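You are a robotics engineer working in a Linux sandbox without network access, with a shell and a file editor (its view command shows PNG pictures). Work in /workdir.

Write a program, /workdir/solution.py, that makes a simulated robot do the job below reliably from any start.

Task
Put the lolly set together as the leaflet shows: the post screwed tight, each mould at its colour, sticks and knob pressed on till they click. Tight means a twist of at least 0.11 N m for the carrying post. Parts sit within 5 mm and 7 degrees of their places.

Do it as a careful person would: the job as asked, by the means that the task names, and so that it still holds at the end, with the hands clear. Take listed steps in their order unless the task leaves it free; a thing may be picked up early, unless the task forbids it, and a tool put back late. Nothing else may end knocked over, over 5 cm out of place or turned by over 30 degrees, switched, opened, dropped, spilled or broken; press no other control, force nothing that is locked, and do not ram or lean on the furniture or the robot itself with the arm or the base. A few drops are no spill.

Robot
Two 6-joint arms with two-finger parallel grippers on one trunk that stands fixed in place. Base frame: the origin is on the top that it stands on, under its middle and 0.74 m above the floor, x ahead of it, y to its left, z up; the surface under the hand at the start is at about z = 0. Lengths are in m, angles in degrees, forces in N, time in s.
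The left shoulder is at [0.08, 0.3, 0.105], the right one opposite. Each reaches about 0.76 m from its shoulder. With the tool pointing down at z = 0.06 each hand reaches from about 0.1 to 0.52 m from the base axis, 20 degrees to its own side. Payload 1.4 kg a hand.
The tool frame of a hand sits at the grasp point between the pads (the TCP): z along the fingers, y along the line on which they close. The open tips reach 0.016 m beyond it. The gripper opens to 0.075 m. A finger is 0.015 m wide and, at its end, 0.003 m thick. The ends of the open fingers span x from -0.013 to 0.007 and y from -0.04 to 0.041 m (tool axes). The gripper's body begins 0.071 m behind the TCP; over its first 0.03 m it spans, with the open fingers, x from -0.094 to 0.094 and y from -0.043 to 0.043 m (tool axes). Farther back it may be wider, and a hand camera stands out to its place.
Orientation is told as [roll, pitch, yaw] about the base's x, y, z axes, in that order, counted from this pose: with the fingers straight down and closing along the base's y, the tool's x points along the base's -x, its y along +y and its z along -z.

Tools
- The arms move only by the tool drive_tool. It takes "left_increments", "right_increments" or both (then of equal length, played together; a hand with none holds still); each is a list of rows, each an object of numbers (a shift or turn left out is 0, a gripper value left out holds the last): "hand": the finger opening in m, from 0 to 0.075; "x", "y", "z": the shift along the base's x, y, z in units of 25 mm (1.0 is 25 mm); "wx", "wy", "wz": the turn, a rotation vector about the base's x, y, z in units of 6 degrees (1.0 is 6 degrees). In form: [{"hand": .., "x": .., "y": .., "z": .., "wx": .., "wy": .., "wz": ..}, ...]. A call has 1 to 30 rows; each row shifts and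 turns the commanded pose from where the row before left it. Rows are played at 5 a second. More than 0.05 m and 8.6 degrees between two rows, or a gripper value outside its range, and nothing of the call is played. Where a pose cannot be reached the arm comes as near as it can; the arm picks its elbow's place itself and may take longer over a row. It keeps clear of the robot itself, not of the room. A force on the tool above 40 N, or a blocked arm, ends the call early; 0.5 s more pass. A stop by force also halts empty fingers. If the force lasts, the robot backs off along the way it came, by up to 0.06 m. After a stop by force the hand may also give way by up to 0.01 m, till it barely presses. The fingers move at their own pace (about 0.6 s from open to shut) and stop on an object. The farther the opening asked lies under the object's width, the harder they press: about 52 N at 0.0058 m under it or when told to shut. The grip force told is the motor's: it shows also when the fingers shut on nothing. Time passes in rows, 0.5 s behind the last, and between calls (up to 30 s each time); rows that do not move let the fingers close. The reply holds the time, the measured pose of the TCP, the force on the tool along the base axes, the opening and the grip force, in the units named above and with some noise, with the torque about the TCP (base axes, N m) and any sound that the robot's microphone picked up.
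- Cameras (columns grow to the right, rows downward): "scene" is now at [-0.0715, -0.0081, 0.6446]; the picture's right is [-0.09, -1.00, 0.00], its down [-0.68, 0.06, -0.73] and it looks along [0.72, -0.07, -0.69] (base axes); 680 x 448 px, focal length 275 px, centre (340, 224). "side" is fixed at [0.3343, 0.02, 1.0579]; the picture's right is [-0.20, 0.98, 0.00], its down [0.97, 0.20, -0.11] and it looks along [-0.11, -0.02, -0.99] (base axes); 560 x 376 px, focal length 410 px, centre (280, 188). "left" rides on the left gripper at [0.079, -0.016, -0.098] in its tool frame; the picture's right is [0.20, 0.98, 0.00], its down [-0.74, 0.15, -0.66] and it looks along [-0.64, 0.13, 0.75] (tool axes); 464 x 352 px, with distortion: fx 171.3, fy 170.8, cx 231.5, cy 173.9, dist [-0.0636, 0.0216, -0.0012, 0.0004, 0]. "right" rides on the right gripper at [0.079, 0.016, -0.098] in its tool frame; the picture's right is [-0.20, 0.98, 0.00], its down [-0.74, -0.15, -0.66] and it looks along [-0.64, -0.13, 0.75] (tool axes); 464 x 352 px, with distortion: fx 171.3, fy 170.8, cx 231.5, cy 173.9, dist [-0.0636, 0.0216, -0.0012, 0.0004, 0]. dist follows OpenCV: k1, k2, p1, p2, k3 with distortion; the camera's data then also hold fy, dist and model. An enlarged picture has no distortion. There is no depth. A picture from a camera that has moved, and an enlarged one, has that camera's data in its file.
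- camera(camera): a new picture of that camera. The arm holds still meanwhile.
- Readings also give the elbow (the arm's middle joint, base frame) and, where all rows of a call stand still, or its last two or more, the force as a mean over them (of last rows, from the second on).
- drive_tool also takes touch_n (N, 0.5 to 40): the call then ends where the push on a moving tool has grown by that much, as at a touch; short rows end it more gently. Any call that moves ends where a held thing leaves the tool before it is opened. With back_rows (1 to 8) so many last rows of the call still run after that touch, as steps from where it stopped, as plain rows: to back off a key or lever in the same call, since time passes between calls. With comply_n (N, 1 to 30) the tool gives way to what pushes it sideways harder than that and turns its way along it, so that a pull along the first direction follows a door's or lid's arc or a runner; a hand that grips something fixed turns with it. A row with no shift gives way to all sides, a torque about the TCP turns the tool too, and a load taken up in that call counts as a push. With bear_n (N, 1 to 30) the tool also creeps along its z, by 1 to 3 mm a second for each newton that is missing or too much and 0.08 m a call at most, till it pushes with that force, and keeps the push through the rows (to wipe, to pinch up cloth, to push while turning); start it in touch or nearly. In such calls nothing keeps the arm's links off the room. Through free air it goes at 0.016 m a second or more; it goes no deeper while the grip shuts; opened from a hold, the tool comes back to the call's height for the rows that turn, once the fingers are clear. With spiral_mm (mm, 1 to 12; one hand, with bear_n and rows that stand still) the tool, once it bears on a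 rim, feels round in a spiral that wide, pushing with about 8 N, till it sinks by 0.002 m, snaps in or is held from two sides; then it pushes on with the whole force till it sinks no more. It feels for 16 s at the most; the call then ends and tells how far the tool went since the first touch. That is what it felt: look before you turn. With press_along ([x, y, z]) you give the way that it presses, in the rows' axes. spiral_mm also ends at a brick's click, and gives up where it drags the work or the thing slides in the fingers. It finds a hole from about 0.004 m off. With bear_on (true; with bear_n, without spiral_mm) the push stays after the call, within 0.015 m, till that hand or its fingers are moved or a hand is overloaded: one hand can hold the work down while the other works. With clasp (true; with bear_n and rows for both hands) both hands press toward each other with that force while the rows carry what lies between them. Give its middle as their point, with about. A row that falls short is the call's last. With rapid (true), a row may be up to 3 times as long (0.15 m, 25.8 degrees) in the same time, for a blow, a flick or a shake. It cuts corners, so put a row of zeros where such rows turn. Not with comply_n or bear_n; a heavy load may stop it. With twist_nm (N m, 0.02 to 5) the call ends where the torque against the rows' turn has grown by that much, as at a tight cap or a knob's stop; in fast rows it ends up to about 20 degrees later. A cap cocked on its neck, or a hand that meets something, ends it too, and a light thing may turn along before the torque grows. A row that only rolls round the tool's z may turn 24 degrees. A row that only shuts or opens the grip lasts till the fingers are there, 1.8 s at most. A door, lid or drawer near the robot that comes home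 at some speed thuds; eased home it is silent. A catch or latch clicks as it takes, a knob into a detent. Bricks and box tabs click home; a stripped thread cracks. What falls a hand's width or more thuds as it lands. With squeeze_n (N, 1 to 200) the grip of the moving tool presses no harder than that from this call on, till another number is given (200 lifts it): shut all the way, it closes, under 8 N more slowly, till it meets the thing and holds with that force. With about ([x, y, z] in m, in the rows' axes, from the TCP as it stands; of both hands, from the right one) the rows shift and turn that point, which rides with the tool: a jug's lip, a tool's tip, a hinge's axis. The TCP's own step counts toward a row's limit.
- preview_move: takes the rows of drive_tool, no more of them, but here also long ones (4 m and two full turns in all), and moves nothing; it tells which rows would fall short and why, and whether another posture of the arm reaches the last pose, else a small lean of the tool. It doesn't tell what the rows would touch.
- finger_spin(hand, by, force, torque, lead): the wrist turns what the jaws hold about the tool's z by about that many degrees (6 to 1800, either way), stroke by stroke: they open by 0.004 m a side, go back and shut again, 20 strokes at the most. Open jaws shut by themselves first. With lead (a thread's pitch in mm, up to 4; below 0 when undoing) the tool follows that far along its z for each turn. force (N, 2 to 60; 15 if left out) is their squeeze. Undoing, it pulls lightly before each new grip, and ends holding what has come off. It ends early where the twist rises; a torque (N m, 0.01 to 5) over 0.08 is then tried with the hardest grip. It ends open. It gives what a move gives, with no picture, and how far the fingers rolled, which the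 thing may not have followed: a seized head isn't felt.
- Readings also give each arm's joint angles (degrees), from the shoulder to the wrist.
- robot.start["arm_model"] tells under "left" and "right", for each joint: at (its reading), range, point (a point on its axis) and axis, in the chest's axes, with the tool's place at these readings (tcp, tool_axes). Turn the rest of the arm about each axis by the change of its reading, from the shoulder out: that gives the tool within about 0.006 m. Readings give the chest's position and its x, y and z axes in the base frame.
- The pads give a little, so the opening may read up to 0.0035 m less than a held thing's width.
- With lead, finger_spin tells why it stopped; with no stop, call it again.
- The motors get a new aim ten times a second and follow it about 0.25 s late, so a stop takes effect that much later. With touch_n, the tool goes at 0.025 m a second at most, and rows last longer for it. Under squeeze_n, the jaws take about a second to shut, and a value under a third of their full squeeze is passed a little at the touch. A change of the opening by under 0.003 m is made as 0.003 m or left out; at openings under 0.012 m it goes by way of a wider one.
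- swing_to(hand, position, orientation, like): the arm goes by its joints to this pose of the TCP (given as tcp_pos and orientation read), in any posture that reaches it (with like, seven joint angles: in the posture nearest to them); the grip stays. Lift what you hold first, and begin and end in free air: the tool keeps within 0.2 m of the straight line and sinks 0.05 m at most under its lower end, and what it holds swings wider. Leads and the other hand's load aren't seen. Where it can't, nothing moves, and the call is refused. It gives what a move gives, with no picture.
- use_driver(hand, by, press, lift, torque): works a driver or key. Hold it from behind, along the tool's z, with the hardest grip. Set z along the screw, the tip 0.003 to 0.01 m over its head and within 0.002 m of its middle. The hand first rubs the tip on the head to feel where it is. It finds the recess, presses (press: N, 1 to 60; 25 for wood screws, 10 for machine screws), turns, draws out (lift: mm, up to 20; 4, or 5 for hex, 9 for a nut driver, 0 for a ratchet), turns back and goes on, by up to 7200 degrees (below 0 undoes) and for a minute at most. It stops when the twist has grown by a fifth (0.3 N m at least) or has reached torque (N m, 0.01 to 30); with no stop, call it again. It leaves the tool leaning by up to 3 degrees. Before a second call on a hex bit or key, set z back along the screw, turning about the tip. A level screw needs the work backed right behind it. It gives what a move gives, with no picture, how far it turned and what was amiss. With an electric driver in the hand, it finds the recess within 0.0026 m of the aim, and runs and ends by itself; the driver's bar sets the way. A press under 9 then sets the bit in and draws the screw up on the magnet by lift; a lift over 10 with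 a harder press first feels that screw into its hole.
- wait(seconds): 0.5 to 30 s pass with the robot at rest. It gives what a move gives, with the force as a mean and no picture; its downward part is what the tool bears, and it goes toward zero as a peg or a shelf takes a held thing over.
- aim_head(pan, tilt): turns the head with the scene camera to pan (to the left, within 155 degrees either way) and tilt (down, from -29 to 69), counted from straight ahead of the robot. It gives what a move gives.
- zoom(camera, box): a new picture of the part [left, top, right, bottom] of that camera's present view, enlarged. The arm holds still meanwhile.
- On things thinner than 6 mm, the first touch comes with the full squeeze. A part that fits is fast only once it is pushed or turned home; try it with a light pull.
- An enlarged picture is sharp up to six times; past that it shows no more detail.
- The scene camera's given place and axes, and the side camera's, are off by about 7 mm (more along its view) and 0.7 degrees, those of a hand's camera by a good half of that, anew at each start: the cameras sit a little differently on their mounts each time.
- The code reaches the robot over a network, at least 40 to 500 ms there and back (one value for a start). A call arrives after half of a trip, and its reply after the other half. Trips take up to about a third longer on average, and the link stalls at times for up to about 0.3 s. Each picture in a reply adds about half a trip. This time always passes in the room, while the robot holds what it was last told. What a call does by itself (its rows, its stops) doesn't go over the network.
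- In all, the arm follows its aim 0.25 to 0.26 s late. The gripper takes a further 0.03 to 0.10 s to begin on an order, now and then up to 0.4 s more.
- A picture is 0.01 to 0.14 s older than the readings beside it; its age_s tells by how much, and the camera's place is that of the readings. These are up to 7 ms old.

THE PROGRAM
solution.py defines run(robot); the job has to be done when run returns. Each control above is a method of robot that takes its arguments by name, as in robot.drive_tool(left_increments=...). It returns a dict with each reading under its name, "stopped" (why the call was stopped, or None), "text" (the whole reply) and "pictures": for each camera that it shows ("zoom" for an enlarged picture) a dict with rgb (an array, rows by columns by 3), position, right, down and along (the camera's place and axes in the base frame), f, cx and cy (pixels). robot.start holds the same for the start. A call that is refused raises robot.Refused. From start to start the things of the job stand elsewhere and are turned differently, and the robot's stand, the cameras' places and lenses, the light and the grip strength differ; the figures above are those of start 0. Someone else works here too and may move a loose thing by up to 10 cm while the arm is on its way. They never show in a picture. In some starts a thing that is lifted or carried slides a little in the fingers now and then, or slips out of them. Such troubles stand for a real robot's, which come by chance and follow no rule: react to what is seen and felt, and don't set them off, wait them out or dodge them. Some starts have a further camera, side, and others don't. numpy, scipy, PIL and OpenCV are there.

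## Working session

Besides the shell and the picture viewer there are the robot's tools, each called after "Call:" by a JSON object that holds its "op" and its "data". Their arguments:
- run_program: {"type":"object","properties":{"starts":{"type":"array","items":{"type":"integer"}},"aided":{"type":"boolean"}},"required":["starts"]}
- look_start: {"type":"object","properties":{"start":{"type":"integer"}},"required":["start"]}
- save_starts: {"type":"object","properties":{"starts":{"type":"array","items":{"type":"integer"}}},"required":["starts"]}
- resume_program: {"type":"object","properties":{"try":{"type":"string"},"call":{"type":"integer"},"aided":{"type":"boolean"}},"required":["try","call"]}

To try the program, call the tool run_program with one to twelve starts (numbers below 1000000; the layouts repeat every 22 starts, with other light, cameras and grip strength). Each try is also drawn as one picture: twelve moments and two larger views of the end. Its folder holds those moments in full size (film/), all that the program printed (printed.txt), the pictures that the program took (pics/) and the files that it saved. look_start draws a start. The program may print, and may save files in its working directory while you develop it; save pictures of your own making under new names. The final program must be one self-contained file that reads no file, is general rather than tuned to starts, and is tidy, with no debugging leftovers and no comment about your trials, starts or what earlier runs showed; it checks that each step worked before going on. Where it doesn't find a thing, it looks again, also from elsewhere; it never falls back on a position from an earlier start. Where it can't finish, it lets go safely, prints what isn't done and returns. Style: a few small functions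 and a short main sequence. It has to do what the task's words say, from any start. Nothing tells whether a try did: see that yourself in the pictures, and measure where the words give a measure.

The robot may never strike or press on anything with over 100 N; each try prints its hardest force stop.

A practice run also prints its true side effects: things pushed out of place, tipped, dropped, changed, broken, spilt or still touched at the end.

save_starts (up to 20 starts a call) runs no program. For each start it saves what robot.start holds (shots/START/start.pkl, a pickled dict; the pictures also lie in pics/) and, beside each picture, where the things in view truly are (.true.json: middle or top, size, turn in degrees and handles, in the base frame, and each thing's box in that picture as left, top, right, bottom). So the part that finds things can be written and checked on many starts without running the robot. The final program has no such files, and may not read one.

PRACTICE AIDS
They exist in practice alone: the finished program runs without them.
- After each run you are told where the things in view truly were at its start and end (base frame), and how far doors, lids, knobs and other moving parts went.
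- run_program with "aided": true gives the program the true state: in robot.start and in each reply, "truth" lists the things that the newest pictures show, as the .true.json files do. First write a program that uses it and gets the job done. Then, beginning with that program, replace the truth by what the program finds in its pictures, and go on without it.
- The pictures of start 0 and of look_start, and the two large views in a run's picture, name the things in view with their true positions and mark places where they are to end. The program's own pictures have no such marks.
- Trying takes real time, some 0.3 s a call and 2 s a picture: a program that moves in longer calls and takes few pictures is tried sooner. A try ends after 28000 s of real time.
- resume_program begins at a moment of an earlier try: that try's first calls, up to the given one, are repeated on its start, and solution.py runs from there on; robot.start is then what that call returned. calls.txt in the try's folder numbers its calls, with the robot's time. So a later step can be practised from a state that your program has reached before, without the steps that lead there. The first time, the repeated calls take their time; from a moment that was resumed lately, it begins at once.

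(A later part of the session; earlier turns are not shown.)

```bash
cd /workdir && cat src/survey.py src/calibrate.py
```

```text
# ---------------------------------------------------------------- finding the things

TABLE = box((0.08, 0.5), (-0.48, 0.44), (0, 0.1))
YAWS = [turn("z", yaw) for yaw in range(0, 360, 15)]
RACKS = ["low rack", "tall rack"]
RESTING, LEANING = (10, 10, 0.3, 0.3, 0.3, 12), (20, 20, 20, 20, 20, 20)  # how far off a guess may be


class Head:
    """The scene camera, which stays as it is aimed."""

    def __init__(self, robot):
        self.robot, self.fix, self.white = robot, np.eye(4), 1.0
        robot.aim_head(pan=0, tilt=55)
        self.lens = robot.camera(camera="scene")["pictures"]["scene"]
        self.white = white_of(self.look(TABLE, 0).rgb)

    def look(self, points, border=0.15):
        box_ = zoom_box(self.lens, self.fix @ camera_frame(self.lens), points, border)
        picture = self.robot.zoom(camera="scene", box=box_)["pictures"]["zoom"]
        return View(picture, self.fix @ camera_frame(picture), self.white)

    def level_on(self, stand):
        """Set the camera's frame right so that the stand lies flat on the table, and give the stand's pose."""
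        seen = fit([self.look(apply(stand, STAND.corners))], STAND, "white", stand, (20, 20, 20, 1.5, 1.5, 2)).at
        self.fix = flat(seen) @ inv(seen) @ self.fix
        return flat(seen)


def on_table(point):
    return bool(np.all(np.abs(point[:2] - TABLE[:, :2].mean(0)) < np.ptp(TABLE[:, :2], axis=0) / 2 + 0.06))


def stand_guesses(view):
    """Poses at which the deck's pattern of pockets shows, with the labels' colours the right way round."""
    x, y = np.meshgrid(np.arange(-116, 117, 2), np.arange(-76, 77, 2), indexing="ij")
    holes = sum((np.abs(x - a) < 22) & (np.abs(y - b) < 13) for a, b in POCKETS.values())
    pattern = ((np.abs(x) < 110) & (np.abs(y) < 70) & (holes == 0)).astype(np.float32)
    x, y = np.meshgrid(*[np.arange(-0.36, 0.36, 0.002)] * 2, indexing="ij")
    found = []
    for yaw in range(0, 180, 4):
        frame = shift(0.3) @ turn("z", yaw)
        top = sample(view.likeness("white"), view.project(apply(frame, np.dstack([x, y, 0 * x + DECK / 1000]))))
        _, score, _, (j, i) = cv2.minMaxLoc(cv2.matchTemplate(top, pattern - pattern.mean(), cv2.TM_CCOEFF))
        found.append((score, frame @ shift(x[i, j] + 0.116, y[i, j] + 0.076)))

    def labelled(at):
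        spots = {colour: box(a + np.arange(-12, 13, 6), b * 61 / ROW + np.arange(-4, 5, 2), [DECK]) / 1000
                 for colour, (a, b) in POCKETS.items()}
        return sum(sample(view.likeness(colour), view.project(apply(at, points))[None]).mean()
                   for colour, points in spots.items())

    return [max(at, at @ turn("z", 180), key=labelled) for _, at in sorted(found, key=lambda item: -item[0])[:3]]


def silhouette(view, shape, at, corner, size):
    """The pixels, in a square of the view, of what shows of a shape above the rack that it may hang in."""
    mask = np.zeros((size, size), np.uint8)
    for piece in shape.pieces[:2] if shape is STICK and tilt_of(at) < 20 else shape.pieces:
        outline = cv2.convexHull(np.round((view.project(apply(at, piece)) - corner) * 8).astype(np.int32))
        cv2.fillConvexPoly(mask, outline, 1, shift=3)
    return mask


def centred(view, pixel, shape, at):
    """The pose, shifted on its level till the shape's middle is seen at the pixel."""
    middle = apply(at, shape.centre)
    return pose(view.on_level(pixel, middle[2]) - middle) @ at


def laid(view, pixel, shape, rest, things):
    """The same for a pose of rest, on the highest top that is seen there, or on the table."""
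    for level in (0.064, 0.034, 0.014):
        at = centred(view, pixel, shape, raised(rest, level))
        spot = [*apply(at, shape.centre)[:2], level]
        if any(abs(SHAPES[name].distance(apply(inv(things[name]), [spot]))[0]) < 0.002 for name in RACKS + ["stand"] if name in things):
            return at
    return centred(view, pixel, shape, rest)


def coloured_guesses(view, name, things):
    """Poses at which a part covers a patch of its colour that no other thing explains, the best covers first."""
    kind, found, coloured = kind_of(name), [], (view.likeness(COLOURS[name]) > 0.5).astype(np.uint8)
    for other, at in things.items():
        if other != name and COLOURS[other] == COLOURS[name]:
            taken = silhouette(view, SHAPES[other], at, 0, view.size[0])[:view.size[1]]
            coloured[cv2.dilate(taken, np.ones((3, 3))) > 0] = 0
    count, labels, stats, middles = cv2.connectedComponentsWithStats(coloured)
    for k in range(1, count):
        place = view.on_level(middles[k], 0.04)
        scale = view.f / np.linalg.norm(place - view.frame[:3, 3])
        if not on_table(place) or not 3.5e-4 < stats[k, cv2.CC_STAT_AREA] / scale ** 2 < 0.012:
            continue
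        size = int(3 * kind.shape.radius * scale)
        corner = np.round(middles[k] - size / 2).astype(int)
        patch = np.pad(labels == k, size)[corner[1] + size:corner[1] + 2 * size, corner[0] + size:corner[0] + 2 * size]
        rests = [laid(view, middles[k], kind.shape, rest, things) for rest in kind.rests]
        for rest in rests + [shift(z=kind.slots[0][2, 3])] * (kind.rack not in things):
            for yaw in YAWS[:len(YAWS) // 2 if rest[2, 2] ** 2 > 0.99 else None]:
                at = centred(view, middles[k], kind.shape, yaw @ rest)
                off = np.argwhere(silhouette(view, kind.shape, at, corner, size)).mean(0)[::-1] + corner - middles[k]
                at = centred(view, middles[k] - off, kind.shape, at)
                mask = silhouette(view, kind.shape, at, corner, size) > 0
                found.append(((mask & patch).sum() / (mask | patch).sum(), at))
    return [at for _, at in sorted(found, key=lambda item: -item[0])]


def knob_guesses(view, things):
    """Poses at which the knob's ball fills a pale circle."""
    radius = 0.017 * view.f / np.linalg.norm(view.on_level(view.middle, 0.04) - view.frame[:3, 3])
    circles = cv2.HoughCircles(np.clip(view.rgb.min(2), 0, 255).astype(np.uint8), cv2.HOUGH_GRADIENT, 1, radius, param1=50,
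                               param2=8, minRadius=int(0.7 * radius), maxRadius=int(1.4 * radius) + 1)
    pixels = [p[:2] for p in (circles[0] if circles is not None else [])
              if on_table(view.on_level(p[:2], 0.04)) and view.likeness("white")[int(p[1]), int(p[0])] > 0.4]
    upright, lying = KINDS["knob"].rests
    return [laid(view, pixel, KNOB, rest, things) for pixel in pixels[:10] for rest in [upright] + [yaw @ lying for yaw in YAWS[::2]]]


def rack_guesses(things, rack):
    """Poses at which the parts that stand upright are in the rack's slots, as many of them as may be."""
    parts = [(at[:2, 3] @ (1, 1j), np.array([slot[:2, 3] @ (1, 1j) for slot in kind_of(name).slots])) for name, at in things.items()
             if name in SEATS and kind_of(name).rack == rack and abs(at[2, 3] - kind_of(name).slots[0][2, 3]) < 0.008]
    ranked, guesses = [], []
    for (a, first), (b, second) in itertools.combinations(parts, 2):
        for s, t in itertools.product(first, second):
            if s != t and abs(abs(a - b) - abs(s - t)) < 0.012:
                spin = np.exp(1j * np.angle((b - a) / (t - s)))
                middle = (a + b - spin * (s + t)) / 2
                misses = sum(min(0.02, np.abs(middle + spin * slots - spot).min()) for spot, slots in parts)
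                ranked.append((misses, shift(middle.real, middle.imag) @ turn("z", np.angle(spin, deg=True))))
    ranked.sort(key=lambda item: item[0])
    for misses, at in ranked:
        if misses < ranked[0][0] + 0.012 and all(np.abs(at - other)[:2].dot((0.1, 0, 0, 1)).max() > 0.015 for other in guesses):
            guesses.append(at)
    return guesses


def guesses_for(cell, view, name):
    """The places made for a thing, and the poses at which the view seems to show it."""
    things = cell.things
    if name not in SEATS:
        around = [shift(*step) @ things[name] for step in box(*[np.arange(-0.09, 0.1, 0.03)] * 2, [0])] if name in things else []
        return [], (stand_guesses(view) if name == "stand" else rack_guesses(things, name)) + around
    places = cell.slots(name) + ([seat_of(name, things)] if SEATS[name][0] in things else [])
    guesses = knob_guesses(view, things) if name == "knob" else coloured_guesses(view, name, things)

    def over_a_hole(at):
        return tilt_of(at) < 30 and any(np.hypot(*(at - place)[:2, 3]) < 0.02 and (at - place)[2, 3] > 0.004 for place in places)

    return places, [at for at in guesses if not over_a_hole(at)][:None if name == "knob" else 10]


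def fit_thing(cell, view, name, at, slack, search=0.008, pivot=None):
    """Fit a thing in a view, leaving out what the other things and the robot hide of it."""
    view.blockers = in_the_way(cell.bodies(name, at), view.frame[:3, 3], SHAPES[name], at)
    pivot = pose(apply(at, SHAPES[name].centre)) if pivot is None else pivot
    return fit([view], SHAPES[name], COLOURS[name], at, slack, pivot, search)


def in_the_way(bodies, eye, shape, at):
    """Those of the bodies that may hide a part of the shape from the eye."""
    sight = apply(at, shape.centre) - eye
    near = []
    for other, place in bodies:
        middle = apply(place, other.centre) - eye
        share = np.clip(middle @ sight / (sight @ sight), 0, 1)
        if (np.linalg.norm(middle - share * sight) < other.radius + share * shape.radius
                and other.distance(apply(inv(place), [eye]))[0] > 0.01):
            near.append((other, place, 0.0015 if other in (FINGER, PALM) else 0.0))
    return near


def apart(a, b, shape):
    return np.linalg.norm(apply(a, shape.centre) - apply(b, shape.centre))


def locate(cell, camera, wide, name):
    """Search a wide view for a thing and check the best guesses in a close one. Gives its pose, or None."""
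    shape, (places, guesses) = SHAPES[name], guesses_for(cell, wide, name)

    def merit(found):
        return found.merit() + 0.1 * any(np.abs((found.at - place)[:3, 3] / (2, 2, 1)).max() < 0.003 for place in places)

    fits = sorted((fit_thing(cell, wide, name, at, RESTING, 0.008 if name in SEATS else 0.02) for at in places + guesses),
                  key=merit, reverse=True)
    for _ in range(3):
        if not fits:
            return None
        near = [found.at for found in fits if apart(found.at, fits[0].at, shape) < 0.05][:8]
        fits = [found for found in fits if apart(found.at, fits[0].at, shape) >= 0.05]
        close = camera.look(apply(near[0], shape.corners), 0.3)
        best = max((fit_thing(cell, close, name, at, RESTING, 0.005) for at in near), key=merit)
        if best.share < 0.65 and name in SEATS:
            best = max([best] + [fit_thing(cell, close, name, at, LEANING) for at in near], key=merit)
        if best.share > (0.5 if COLOURS[name] else 0.6) and best.count > (25 if name in SEATS else 60):
            return best.at
    return None


def look_around(cell, name):
    """Search for a thing with the hands' cameras."""
    for arm, (x, y) in itertools.product(cell.arms, [(0.3, 0.3), (0.3, 0.05), (0.15, 0.15), (0.2, 0.42)]):
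        spot = np.array([x, y * np.sign(arm.base[1, 3]), 0.03])
        for q in viewpoints(arm, cell.room(arm), spot, 1) if arm.calibrated and not arm.holds else []:
            travel(cell, arm, q)
            arm.settle(arm.tool(q), 0.004)
            found = locate(cell, arm, arm.look(spot + box(*[(-0.15, 0.15)] * 2, [0])), name)
            if found is not None:
                return found
    raise Trouble("the %s is nowhere to be seen" % name)


def still_there(cell, view, name):
    at = cell.things[name]
    found = fit_thing(cell, view, name, at, (3, 3, 1, 1, 1, 3), 0.0)
    return found.hidden() or found.share > 0.5 and apart(found.at, at, SHAPES[name]) < 0.004


def follow_stand(cell):
    """Note where the stand has slid to, as the scene camera shows it. False if it is not near where it was."""
    at = cell.things["stand"]
    view = cell.head.look(apply(at, STAND.corners))
    found = first_good(fit_thing(cell, view, "stand", at, RESTING, search) for search in (0.0, 0.015))
    if found.share > 0.55 and found.count > 60:
        cell.place("stand", flat(found.at))
        return True
    return found.shown < 60


def find_stand(cell):
    if "stand" in cell.things and follow_stand(cell):
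        return
    at = locate(cell, cell.head, cell.head.look(TABLE, 0), "stand")
    at = look_around(cell, "stand") if at is None else at
    if not any(arm.calibrated for arm in cell.arms):
        at = cell.head.level_on(at)
    if any(name.endswith("mould") for name in cell.seated) and at[:3, 0] @ cell.things["stand"][:3, 0] < 0:
        at = at @ turn("z", 180)
    cell.place("stand", flat(at))


def find_counter(view):
    """The counter begins where the table's colour ends on the right."""
    x, y = np.meshgrid(np.arange(0.14, 0.6, 0.004), np.arange(0.36, -0.56, -0.002), indexing="ij")
    rgb = sample(view.rgb, view.project(np.dstack([x, y, 0 * x])))
    tint = rgb / (rgb.sum(2, keepdims=True) + 1)
    some = tint[:90:3, :360:6].reshape(-1, 3)
    table = some[np.argmax((cdist(some, some) < 0.01).sum(1))]
    unlike = np.percentile(np.linalg.norm(tint - table, axis=2), 8, axis=0)
    return shift(y=y[0, 3 + np.argmax((unlike[6:] - unlike[:-6]) * (y[0, 3:-3] < -0.37))])


def survey(cell):
    """Park the arms and bring the places of all things up to date."""
    for arm in cell.arms:
        park(cell, arm)
    find_stand(cell)
    if cell.seated:
        close = cell.head.look(apply(cell.things["stand"], box((-0.11, 0.11), (-0.07, 0.07), (0, 0.2))), 0)
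        cell.seated = [name for name in cell.seated if still_there(cell, close, name)]
    wide = cell.head.look(TABLE, 0)
    if "counter" not in cell.things:
        cell.things["counter"] = find_counter(wide)
    lost = [name for name in RACKS + ORDER if name not in cell.seated and not cell.holder(name)
            and not (name in cell.things and still_there(cell, wide, name))]
    parts = [name for name in lost if name in SEATS]
    cell.things = {name: at for name, at in cell.things.items() if name not in parts}
    for name in parts:
        if kind_of(name).copies == 2 and kind_of(name).rack in lost:
            others = {other: at for other, at in cell.things.items() if other not in RACKS}
            for at in coloured_guesses(wide, name, others)[:1]:
                cell.things[name] = fit_thing(cell, wide, name, at, RESTING).at
    for name in lost:
        at = locate(cell, cell.head, wide, name)
        if at is not None:
            cell.things[name] = at
        elif name in parts:
            cell.things.pop(name, None)

# ---------------------------------------------------------------- measuring the arms' errors on the stand


def aimed(eye, target, roll, above):
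    """A camera frame at the eye that shows the target so many degrees above its middle."""
    ahead = unit(target - eye)
    right = unit(np.cross(ahead, UP))
    return pose(eye, np.c_[right, np.cross(ahead, right), ahead]) @ turn("z", roll) @ turn("x", -above)


def viewpoints(arm, room, centre, count):
    """Postures, as unlike as may be, from which the hand's camera sees a spot on the table."""
    random, found = np.random.default_rng(1), []
    home = np.degrees(np.arctan2(*(arm.base[:3, 3] - centre)[1::-1]))
    hand = hand_points(arm.side, 0.075)
    for _ in range(6000):
        around, above, far, roll, aside = random.uniform((-90, 20, 0.2, 120, -30), (90, 75, 0.38, 240, 30))
        eye = centre + apply(turn("z", home + around) @ turn("y", -above), (far, 0, 0))
        q = arm.solve(aimed(eye, centre, roll, 22) @ turn("y", aside) @ inv(arm.mount), 8)
        if q is not None and arm.tool(q)[2, 3] > 0.18 and room.clearance(q, hand, 0.06) >= 0.06:
            found.append(q)
            if len(found) == 6 * count:
                break
    if not found:
        return []
    chosen = [min(found, key=lambda q: np.abs(q[4:]).sum())]
    while len(chosen) < count:
        chosen.append(max(found, key=lambda q: np.linalg.norm((chosen - q) * (1.5, 1.5, 1.5, 1, 1, 0.6), axis=1).min()))
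    tour = [chosen.pop(0)]
    while chosen:
        tour.append(chosen.pop(int(np.argmin(np.abs(chosen - tour[-1]).max(1)))))
    return tour


def sight_stand(view, stand, wide):
    """The stand's fit in a view whose camera may be well off."""
    best = None
    for nod, roll in [(0, 0)] + [(n, r) for n in (-5, 0, 5, 10, -10) for r in (0, -5, 5)] * wide:
        askew = view.frame @ shift(y=0.1, z=-0.1) @ turn("x", nod) @ turn("z", roll) @ shift(y=-0.1, z=0.1) @ inv(view.frame)
        found = fit([view], STAND, "white", askew @ stand, (40, 40, 40, 6, 6, 6), search=0.04 if wide else 0.015, reach=0.012)
        if best is None or found.count > best.count:
            best = found
        if best.share > 0.85:
            break
    return best


def adjust(arm, sights, stand):
    """Set the arm's errors so that all its sights of the stand agree with where that is."""
    top = shift(z=DECK / 1000)

    def misses(errors):
        arm.set_errors(errors)
        rows = [(errors - ERRORS) / ERROR_SPREAD]
        for q, seen in sights:
            miss = step_between(stand @ top, arm.eye(q) @ seen @ top)
            miss = np.r_[miss[:3] * 1000, np.degrees(miss[3:]) * 5] / 0.6
            rows.append(miss / (1 + miss @ miss / 30) ** 0.25)
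        return np.concatenate(rows)

    arm.set_errors(least_squares(misses, arm.errors).x)


def calibrate(cell, arm):
    """Measure an arm's errors from views of the stand, which has to stay where it is meanwhile."""
    sights, stand = [], cell.things["stand"]
    room, hand = cell.room(arm), hand_points(arm.side, 0.075)
    arm.set_errors(ERRORS)
    for posture in viewpoints(arm, room, apply(stand, STAND.centre), 12):
        room.travel(posture, hand, 0.05)
        arm.settle(arm.tool(posture), 0.01)
        picture, q = arm.snap(apply(stand, STAND.corners), 0.1 if len(sights) > 1 else 0.6)
        if not sights:
            arm.white = white_of(picture["rgb"])
        view = View(picture, arm.eye(q), arm.white)
        found = sight_stand(view, stand, len(sights) < 2)
        if found.share > 0.6 and found.count > 150:
            sights.append((q, inv(view.frame) @ found.at))
            adjust(arm, sights, stand)
    room.travel(arm.park, hand, 0.05)
    if len(sights) < 7 or not still_there(cell, cell.head.look(apply(stand, STAND.corners)), "stand"):
        arm.set_errors(ERRORS)
        raise Trouble("the %s hand's camera did not find the stand where it was" % arm.side)
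    arm.calibrated = True
```

```bash
cd /workdir && cat src/plan.py src/skills.py
```

```text
# ---------------------------------------------------------------- choosing grips and places


@functools.lru_cache(maxsize=None)
def both_openings(side, width):
    return thinned(np.vstack([hand_points(side, width), hand_points(side, width + PLAY)]), 0.002)


def rate(room, tool, width, lift, push=0, spare=1):
    """What it costs to come down on a pose, work the fingers, push and go up again; None if it cannot be done.

    With spare, room is kept for things to turn out a little differently."""
    arm, postures, gap = room.arm, [], 0.012
    for height in (0, lift, lift / 4, lift / 2):
        postures.append(arm.solve(raised(tool, height), 2 + 4 * spare))
        if postures[-1] is None:
            return None
    if push and margin(postures[0] + push * arm.levers(postures[0]) * GIVE) < 1 + 2 * spare:
        return None
    for q in postures:
        gap = room.clearance(q, both_openings(arm.side, round(width, 4)), gap)
        if gap < 0.001 + 0.0025 * spare:
            return None
    stretch = max(0, 60 - min(q[2] for q in postures))
    return (0.012 - gap) * 150 + max(0, 15 - min(map(margin, postures))) / 12 + (postures[0][4] / 60) ** 2 + (stretch / 18) ** 2


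def best_hold(room, kind, grip, at, skew=None, **manner):
    """Cost and pose, in the part's frame, of the best way to use a grip on a part at a pose; None if there is none.

    A part that lies loose may be met askew: it turns to the fingers as they close."""
    found = []
    for hold in grip.tools:
        tool = at @ hold
        if skew is not None:
            tool = stepped(tool @ shift(z=0.008), np.r_[0, 0, 0, np.radians(skew)]) @ shift(z=-0.008)
        cost = rate(room, tool, grip.width, kind.lift_at(at), **manner) if abs(tool[2, 1]) < 0.5 else None
        if cost is not None and (skew is None or kind.shape.distance(
                apply(inv(at) @ tool, hand_points("left", grip.width + PLAY))).min() > 0.001):
            found.append((cost + (0 if skew is None else np.linalg.norm(skew) / 30), inv(at) @ tool))
    return min(found, key=lambda item: item[0], default=None)


def pressing(kind, grip):
    """The push that a grip is to give at the seat: none if it is too flat for that."""
    return kind.push if most_push(grip.tools[0]) >= max(kind.push, 16) else 0


Option = collections.namedtuple("Option", "cost arm grip hold")


def options(cell, name, at, things, seat=False):
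    """All ways to hold a part at a pose, the cheapest first."""
    kind, found = kind_of(name), []
    turned = [UP * turn_ for turn_ in (-12, 12, -24, 24)]
    leaning = [UP * turn_ + at[:3, 0] * lean for turn_ in (-12, 0, 12) for lean in (-28, -18, 18, 28)]
    for skews in [[None], turned, leaning] if tilt_of(at) > 30 else [[None]]:
        for arm in cell.arms:
            room = Room(arm, things, [name])
            for grip, skew in itertools.product(kind.grips, skews):
                best = best_hold(room, kind, grip, at, skew, push=pressing(kind, grip) * seat)
                found += [Option(grip.cost + best[0] + cell.whim(), arm, grip, best[1])] if best else []
        if found:
            break
    return sorted(found, key=lambda option: option.cost)


def fastening_options(cell, name, things):
    kind = kind_of(name)
    return [option for option in options(cell, name, seat_of(name, things), things, seat=True)
            if pressing(kind, option.grip) == kind.push]


def best_match(choices, name, at, things, seat=False, spare=1):
    """The cheapest of the ways to hold a part that also serves at another pose, with the cost of both; or None."""
    kind, best = kind_of(name), None
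    rooms = {arm: Room(arm, things, [name]) for arm in {option.arm for option in choices}}
    for option in choices:
        if best and option.cost >= best.cost:
            break
        there = best_hold(rooms[option.arm], kind, option.grip, at, push=pressing(kind, option.grip) * seat, spare=spare)
        if there and (not best or option.cost + there[0] < best.cost):
            best = option._replace(cost=option.cost + there[0])
    return best


def to_seat(cell, name, choices, things):
    """The same for the part's seat, where a flat grip calls for a second one to fasten it."""
    best = best_match(choices, name, seat_of(name, things), things, seat=True)
    if best and pressing(kind_of(name), best.grip) < kind_of(name).push:
        return next((best._replace(cost=best.cost + second.cost) for second in fastening_options(cell, name, things)), None)
    return best


def waystations(cell, name):
    """Poses at which a part can be set down on its way: free slots of its rack and free spots on the table."""
    kind, room = kind_of(name), cell.room(cell.arms[0], name)
    spots = sorted(itertools.product(np.arange(0.14, 0.44, 0.04), np.arange(-0.28, 0.29, 0.04)),
                   key=lambda spot: np.hypot(spot[0] - 0.26, (abs(spot[1]) - 0.06) / 2))
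    clear = ring(0.075, 0.04)
    spots = [spot for spot in spots if room.gap(clear + (*spot, 0), 0.012) >= 0.012 and room.gap(clear * (0, 0, 1) + (*spot, 0), 0.03) >= 0.03]
    lying = [centred_on(spot, kind.shape, yaw @ rest) for spot in spots[:10] for rest in kind.rests[:1 + (kind.shape is MOULD)]
             for yaw in YAWS[:None if tilt_of(rest) else len(YAWS) // kind.copies:2]]
    return lying + cell.slots(name) if kind.shape is MOULD else cell.slots(name) + lying


def centred_on(spot, shape, at):
    return shift(*(spot - apply(at, shape.centre)[:2])) @ at


def best_waystation(cell, name, choices, **manner):
    """A waystation that one of the ways to hold a part serves, and from which it can go on to its seat if there is any."""
    onward = options(cell, name, seat_of(name, cell.things), cell.things, seat=True)
    found = []
    for at in waystations(cell, name):
        option = best_match(choices, name, at, cell.things, **manner)
        if option:
            then = best_match(onward, name, at, cell.things)
            found.append((option.cost + (then.cost + cell.whim() if then else 50), at, option))
            if sum(cost < 50 for cost, _, _ in found) == 6:
                break
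    if not found:
        raise Trouble("there is no way to take the %s anywhere" % name)
    if min(cost for cost, _, _ in found) < 50:
        return min(found, key=lambda item: item[0])[1:]
    return max(found[::len(found) // 8 + 1], key=lambda item: len(options(cell, name, item[1], cell.things)))[1:]

# ---------------------------------------------------------------- where to carry the stand

CARRY_LIFT = 0.016


class Floor:
    """The poses, on a grid about its present one, that the stand can be carried to just above the table."""

    def __init__(self, cell):
        stand = cell.things["stand"]
        axes = [np.r_[np.arange(now, low, -0.01)[:0:-1], np.arange(now, max(high, now + 0.001), 0.01)]
                for now, low, high in ((stand[0, 3], 0.13, 0.42), (stand[1, 3], -0.2, 0.2))]
        self.nodes = np.stack(np.meshgrid(*axes, yaw_of(stand) + np.arange(0, 360, 7.5), indexing="ij"), -1)
        index = np.arange(self.nodes.size // 3).reshape(self.nodes.shape[:3])
        self.nodes = self.nodes.reshape(-1, 3)
        self.gaps, start = self.measure(cell), self.nearest(stand)
        toll = np.where(self.gaps < min(0.004, self.gaps[start]), np.inf, 1 + 30 * np.clip(1 - self.gaps / 0.025, 0, 1) ** 3)
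        links = []
        for step in itertools.product((0, 1, -1), repeat=3):
            ends = np.roll(np.pad(index, ((1, 1), (1, 1), (0, 0)), constant_values=-1), step, (0, 1, 2))[1:-1, 1:-1]
            a, b = index[ends >= 0], ends[ends >= 0]
            links.append(np.c_[np.linalg.norm(step) * (toll[a] + toll[b] - 1 + 1e-9) if any(step) else toll[a], a, b])
        links = np.vstack(links)
        links = links[np.isfinite(links[:, 0])]
        graph = coo_matrix((links[:, 0], links[:, 1:].T.astype(int)), (index.size, index.size))
        self.costs, self.before = dijkstra(graph, indices=start, return_predecessors=True)

    def measure(self, cell):
        """The gap between the stand and all else at each pose."""
        bodies = [(SHAPES[name], at) for name, at in cell.things.items() if name not in ["stand"] + cell.seated]
        bodies += [(POLE, np.eye(4)), (LEAFLET, np.eye(4))] + [(FOOT, arm.foot) for arm in cell.arms]
        free = np.ones((600, 600), np.uint8)
        for shape, at in bodies:
            for piece in shape.pieces:
                cv2.fillConvexPoly(free, cv2.convexHull(np.round(apply(at, piece)[:, :2] * 500 + (150, 300)).astype(np.int32)), 0)
        room = cv2.distanceTransform(free, cv2.DIST_L2, cv2.DIST_MASK_PRECISE) / 500
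        corners = oblong(0.22, 0.14, 0)
        outline = np.vstack([corners] + [along(a, b, 0.01) for a, b in zip(corners, np.roll(corners, 1, 0))]) @ (1, 1j, 0)
        points = (self.nodes[:, :2] @ (1, 1j))[:, None] + np.exp(1j * np.radians(self.nodes[:, 2:])) * outline
        return room[np.round(points.imag * 500 + 300).astype(int), np.round(points.real * 500 + 150).astype(int)].min(1)

    def pose(self, node):
        return shift(*self.nodes[node, :2]) @ turn("z", self.nodes[node, 2])

    def distances(self, at):
        return np.hypot(np.linalg.norm(self.nodes[:, :2] - at[:2, 3], axis=1), wrap(self.nodes[:, 2] - yaw_of(at)) / 750)

    def nearest(self, at):
        return int(np.argmin(self.distances(at)))

    def path(self, goal):
        nodes = [int(np.argmin(self.distances(goal) + np.where(np.isfinite(self.costs), 0, 9)))]
        while self.before[nodes[0]] >= 0:
            nodes.insert(0, self.before[nodes[0]])
        return [self.pose(node) for node in nodes]

    def stations(self, arm, side, count):
        """Poses, not too alike, at which a long side of the stand faces the arm at a handy distance."""
        to_arm = (arm.base[:2, 3] - self.nodes[:, :2]) @ (1, 1j)
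        askew = wrap(np.degrees(np.angle(to_arm)) - self.nodes[:, 2] - 90 * side)
        scores = ((askew / 40) ** 2 + ((np.abs(to_arm) - 0.39) / 0.08) ** 2 + self.costs / 200
                  + np.clip(1 - self.gaps / 0.025, 0, 1))
        while count and np.isfinite(scores.min()):
            at = self.pose(np.argmin(scores))
            scores[self.distances(at) < 0.035] = np.inf
            count -= 1
            yield at


def stays_clear(option, at, stand):
    """Whether the hand that holds a part at a pose keeps out of the stand and all that it may carry."""
    points = apply(inv(stand) @ at @ option.hold, both_openings(option.arm.side, option.grip.width))
    return not (np.abs(points) < (0.115, 0.075, 0.14)).all(1).any()


def step_cost(cell, picks, stand, bound):
    """What it costs to put the parts on if the stand is at a pose, as far as that is less than the bound."""
    things, total = cell.with_stand_at(stand), 0.0
    for name, choices in picks.items():
        choices = [option for option in choices if stays_clear(option, things[name], stand)]
        best = to_seat(cell, name, choices, things)
        detours = fastening_options(cell, name, things) if choices and not best else []
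        total += best.cost if best else min((option.cost + (9 if option.arm is choices[0].arm else 17) for option in detours), default=50)
        things[name] = seat_of(name, things)
        if total >= bound:
            break
    return total


def best_station(cell, names):
    """Where the stand is best for putting on these parts of one row; None if that is where it is."""
    things = {name: at for name, at in cell.things.items() if name not in ["stand"] + cell.seated}
    picks = {name: options(cell, name, things.pop(name), things) for name in names}
    best, bound = None, step_cost(cell, picks, cell.things["stand"], np.inf) - 3
    if bound > 1.5 * len(names):
        floor, side = Floor(cell), np.sign(seat_on_stand(names[0])[1, 3])
        arms = sorted(cell.arms, key=lambda arm: sum(np.linalg.norm((cell.things[name] - arm.base)[:2, 3]) for name in names))
        for at in itertools.chain(floor.stations(arms[0], side, 10), floor.stations(arms[1], side, 3)):
            cost = step_cost(cell, picks, at, bound)
            if cost < bound:
                best, bound = at, cost - 0.3
    return best


def longest_stroke(cell, path):
    """The way to hold the knob in which an arm can carry the stand farthest along a path, and the poses up to there."""
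    knob, best = seat_on_stand("knob"), (0, 0, None)
    for arm in cell.arms:
        room = cell.room(arm, "knob")
        for grip in [grip for grip in KINDS["knob"].grips if grip.cost < 0.7]:
            for hold in grip.tools:
                count, least = 0, 20
                for at in path:
                    postures = [arm.solve(raised(at @ knob @ hold, height), 7) for height in (0, KINDS["knob"].lift)]
                    if any(q is None for q in postures):
                        break
                    count, least = count + 1, min(least, *map(margin, postures))
                merit = (count - round(2 * cell.whim()), least / 10 - grip.cost)
                if merit > best[:2] and rate(room, path[0] @ knob @ hold, grip.width, KINDS["knob"].lift) is not None:
                    best = merit + (Option(0, arm, grip, hold), path[:count])
    if best[0] < 2:
        raise Trouble("no arm can carry the stand on")
    return best[2:]

# ---------------------------------------------------------------- handling the parts

HOPS = np.vstack([np.zeros(3), ring(0.002, 0, 6)[[0, 3, 1, 4, 2, 5]], ring(0.004, 0, 2)])


def sight(cell, arm, name, slack, search=0.008):
    """Look with a hand's camera where a thing exactly is, and note that unless the thing is hidden."""
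    at, shape = cell.things[name], SHAPES[name]
    view, pivot = arm.look(apply(at, shape.corners), 0.03 if name == "stand" else 0.25), pose(apply(at, shape.centre))
    found = first_good(fit_thing(cell, view, name, pivot @ turn("z", yaw) @ inv(pivot) @ at, slack, search)
                       for yaw in (0, -7, 7, -14, 14) if abs(yaw) <= 3 * slack[5])
    if not found.hidden():
        if found.share < 0.45:
            cell.forget(name)
            raise Trouble("the %s is not where it was" % name)
        cell.place(name, found.at)


def sight_held(cell, arm):
    """Look how the part lies in the fingers."""
    name, tool = arm.holds, arm.tool()
    view = arm.look(apply(tool @ arm.held, SHAPES[name].corners), 0.25)
    found = first_good(fit_thing(cell, view, name, tool @ turn("y", lean) @ arm.held, (3, 0.5, 3, 0.7, 4, 0.7), search, tool)
                       for search in (0.004, 0.015) for lean in (0, -10, 10, -22, 22, -40, 40))
    if not found.hidden():
        if found.share < 0.45:
            raise Trouble("the %s has shifted in the fingers" % name)
        arm.held = inv(tool) @ found.at


def hover(cell, arm, tool):
    travel(cell, arm, arm.need(tool))
    arm.settle(tool, 0.003)


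def take(cell, name, option):
    """Come down on a part and close the fingers on it."""
    arm, grip, lift = option.arm, option.grip, cell.lift_of(name)

    def tool(height):
        return raised(cell.things[name] @ option.hold, height)

    arm.grip(min(arm.width(), grip.width + PLAY))
    hover(cell, arm, tool(lift))
    arm.grip(grip.width + PLAY)
    sight(cell, arm, name, (5, 5, 1.5, 1.5, 1.5, 6), 0.012)
    arm.slide(tool(lift), shake=1)
    arm.slide(tool(0), shake=0.8)
    sight(cell, arm, name, (1.5, 1.5, 1, 0.5, 0.5, 2), 0.004)
    arm.settle(tool(0), 0.0015)
    arm.grip(0)
    if abs(arm.width() - grip.width + 0.001) > 0.004:
        raise Trouble("the fingers missed the %s" % name)
    arm.holds, arm.span, arm.clicked = name, grip.width, False
    arm.held = inv(min(grip.tools, key=lambda hold: np.abs(hold - option.hold).sum()))


def lift_out(cell, arm):
    """Lift the part that the fingers have closed on."""
    above = raised(arm.tool(arm.aim), cell.lift_of(arm.holds))
    arm.slide(above, shake=0.7, push=0)
    arm.settle(above, 0.004)
    sight_held(cell, arm)


def let_go(cell, arm):
    """Open the fingers, rise off the part and look at it."""
    arm.play([arm.joints()] * 3, push=0)
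    name, tool = arm.holds, arm.tool()
    cell.things[name], arm.holds = tool @ arm.held, None
    arm.grip(arm.span + PLAY)
    above = raised(tool, cell.lift_of(name))
    arm.slide(above, shake=0.5)
    arm.settle(above, 0.004)
    sight(cell, arm, name, (3, 3, 2, 3, 3, 4))


def held_option(arm):
    """The grip in which an arm holds its part, as it has turned out."""
    return Option(0, arm, Grip(inv(arm.held), kind_of(arm.holds).copies, arm.span, 0), inv(arm.held))


def turn_for(cell, arm, at, push=0):
    """Choose which way round the held part goes to a pose. False if the arm cannot bring it there."""
    best = best_hold(cell.room(arm), kind_of(arm.holds), held_option(arm).grip, at, push=push, spare=0)
    if best:
        arm.held = inv(best[1])
    return bool(best)


def sink(arm, tool, push):
    """Let the tool down toward a pose in short steps, for as long as it follows."""
    before = np.inf
    while before - arm.above(tool) > 0.002 and not arm.clicked:
        before = arm.above(tool)
        arm.slide(raised(tool, max(before - 0.007, 0)), pace=0.002, shake=0.7, push=push)


def lower(arm, at, entry, loose):
    """Lower the held part from straight above to a pose, and try a little beside wherever it stops on a rim.

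    Gives the tool's pose for the part to be all the way down."""
    aim = at @ inv(arm.held)
    outward = turn("z", np.degrees(np.arctan2(*(aim - arm.base)[1::-1, 3])))
    arm.slide(raised(aim, kind_of(arm.holds).lift_at(at)), shake=1)
    for hop in HOPS:
        tool = pose(apply(outward, hop)) @ aim
        arm.slide(raised(tool, entry + 0.007), shake=1)
        arm.settle(raised(tool, entry + 0.007), 0.0008)
        sink(arm, tool, 0)
        sink(arm, tool, 2.5)
        if arm.above(tool) < loose or arm.clicked:
            return tool
        arm.slide(raised(arm.tool(), 0.004), push=0)
    raise Trouble("the %s does not come down where it should" % arm.holds)


def set_down(cell, arm):
    """Put the held part down at a waystation, to be taken in another grip."""
    kind = kind_of(arm.holds)
    at, _ = best_waystation(cell, arm.holds, [held_option(arm)], spare=0)
    turn_for(cell, arm, at)
    hover(cell, arm, raised(at, kind.lift_at(at)) @ inv(arm.held))
    sight_held(cell, arm)
    in_rack = tilt_of(at) < 30 and at[2, 3] > 0.002
    if in_rack:
        rack = cell.things[kind.rack]
        sight(cell, arm, kind.rack, (3, 3, 1, 0.2, 0.2, 1.5), 0.005)
        at = cell.things[kind.rack] @ inv(rack) @ at
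    lower(arm, at, kind.entry if in_rack else 0.005, 0.008)
    let_go(cell, arm)


def press_home(arm, tool):
    """Push straight down toward a pose, harder wherever it goes no deeper, till the held part clicks."""
    force, most = 8, most_push(tool)
    while not arm.clicked and force < most + 4:
        before = arm.above(tool)
        if before < -0.012:
            raise Trouble("the %s has gone past its seat" % arm.holds)
        arm.press(raised(tool, before), min(force, most))
        force += 4 * (before - arm.above(tool) < 0.003)
    return arm.clicked


def insert(cell, arm):
    """Bring the held part over its seat, aim by eye, lower it in and, if the grip allows, press it home."""
    name, kind = arm.holds, kind_of(arm.holds)
    host = SEATS[name][0]
    hover(cell, arm, raised(seat_of(name, cell.things), kind.lift) @ inv(arm.held))
    sight_held(cell, arm)
    sight(cell, arm, host, {"stand": (4, 4, 1, 0.2, 0.2, 2), "post": (2, 2, 0.2, 0.2, 0.2, 4)}.get(host, (2, 2, 0.3, 1, 1, 2)))
    tool = lower(arm, seat_of(name, cell.things), kind.entry, kind.loose)
    cell.note_seated(name, not kind.push or name != "post" and press_home(arm, tool))
    let_go(cell, arm)
    if not cell.at_seat(name):
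        raise Trouble("the %s has not stayed in its seat" % name)


def stroke_range(cell, arm, turned):
    """From and to which angles the hand can turn about the post; they lie a whole number of its flats apart."""
    def reach(sign):
        angles = itertools.takewhile(lambda a: rate(cell.room(arm), turned(a), arm.span, 0, KINDS["post"].push) is not None,
                                     range(15 * sign, 76 * sign, 15 * sign))
        return ([0] + list(angles))[-1]

    high, low = reach(1), reach(-1)
    length = min((high - low) // 45 * 45, 90)
    if not length:
        raise Trouble("there is no room to turn the post")
    end = 15 * ((high + low - length) // 30)
    return end + length, end


def screw_tight(cell, arm):
    """Turn the post clockwise, stroke by stroke, till the twist is well above what is asked."""
    axis, tool, angle, twists = pose(cell.things["post"][:3, 3]), arm.tool(arm.aim), 0, [0]

    def turned(degrees):
        return axis @ turn("z", degrees) @ inv(axis) @ tool

    start, end = stroke_range(cell, arm, turned)
    for _ in range(1800 // (start - end)):
        arm.slide(turned(angle), shake=0.6, push=KINDS["post"].push)
        while angle > end:
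            angle = max(end, angle - (22.5 if twists[-1] < 0.14 else 4))
            arm.follow([turned(angle + 1), turned(angle)], pace=0.012)
            twists.append(arm.reply[arm.side + "_moment"][2])
            if min(twists[-2:]) > 0.28 or min(twists[-6:]) > 0.2:
                return True
        arm.play([arm.aim] * 3, push=0)
        tool = raised(tool, min(0, arm.tool()[2, 3] - tool[2, 3]) / 2)
        arm.grip(arm.span + PLAY)
        arm.follow([turned(a) for a in range(end + 15, start + 1, 15)], pace=0.02)
        angle = start
        arm.settle(turned(angle), 0.0025)
        arm.grip(0)
        if abs(arm.width() - arm.span) > 0.004:
            raise Trouble("the fingers missed the post")
    return False


def fasten(cell, name):
    """Take hold of a part that stands loose in its seat, and screw or press it home."""
    option = next(iter(fastening_options(cell, name, cell.things)), None)
    if option is None:
        raise Trouble("no hand can get at the %s to fasten it" % name)
    arm = option.arm
    take(cell, name, option)
    home = raised(arm.tool(), (seat_of(name, cell.things) - cell.things[name])[2, 3])
    fast = screw_tight(cell, arm) if name == "post" else press_home(arm, home)
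    cell.tries[name] += 1
    if not fast and name != "post" and cell.tries[name] > 1 and arm.above(home) < 0.003:
        print("The %s is all the way down under the full push, though no click was heard." % name)
        fast = True
    cell.note_seated(name, fast)
    let_go(cell, arm)
    sight(cell, arm, "stand", (6, 6, 1, 0.2, 0.2, 6), 0.015)


def carry_stand(cell, goal):
    """Carry the stand by its knob to a pose, just above the table, in as many strokes as it takes."""
    for _ in range(6):
        cell.place("stand", cell.things["stand"])
        path = Floor(cell).path(goal)
        if len(path) < 3:
            return
        option, poses = longest_stroke(cell, path)
        arm = option.arm
        take(cell, "knob", option)
        handle = inv(poses[0]) @ arm.tool(arm.aim)
        try:
            arm.slide(raised(poses[0] @ handle, CARRY_LIFT), pace=0.002, shake=0.6, push=-2.5)
            arm.follow([raised(at @ handle, CARRY_LIFT) for at in poses[1:]], pace=0.008, shake=0.5)
        finally:
            cell.place("stand", flat(arm.tool(arm.aim) @ inv(handle)))
            arm.slide(cell.things["stand"] @ handle, pace=0.003, shake=0.5, push=0)
        let_go(cell, arm)
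        sight(cell, arm, "stand", (6, 6, 1, 0.2, 0.2, 5), 0.015)
```

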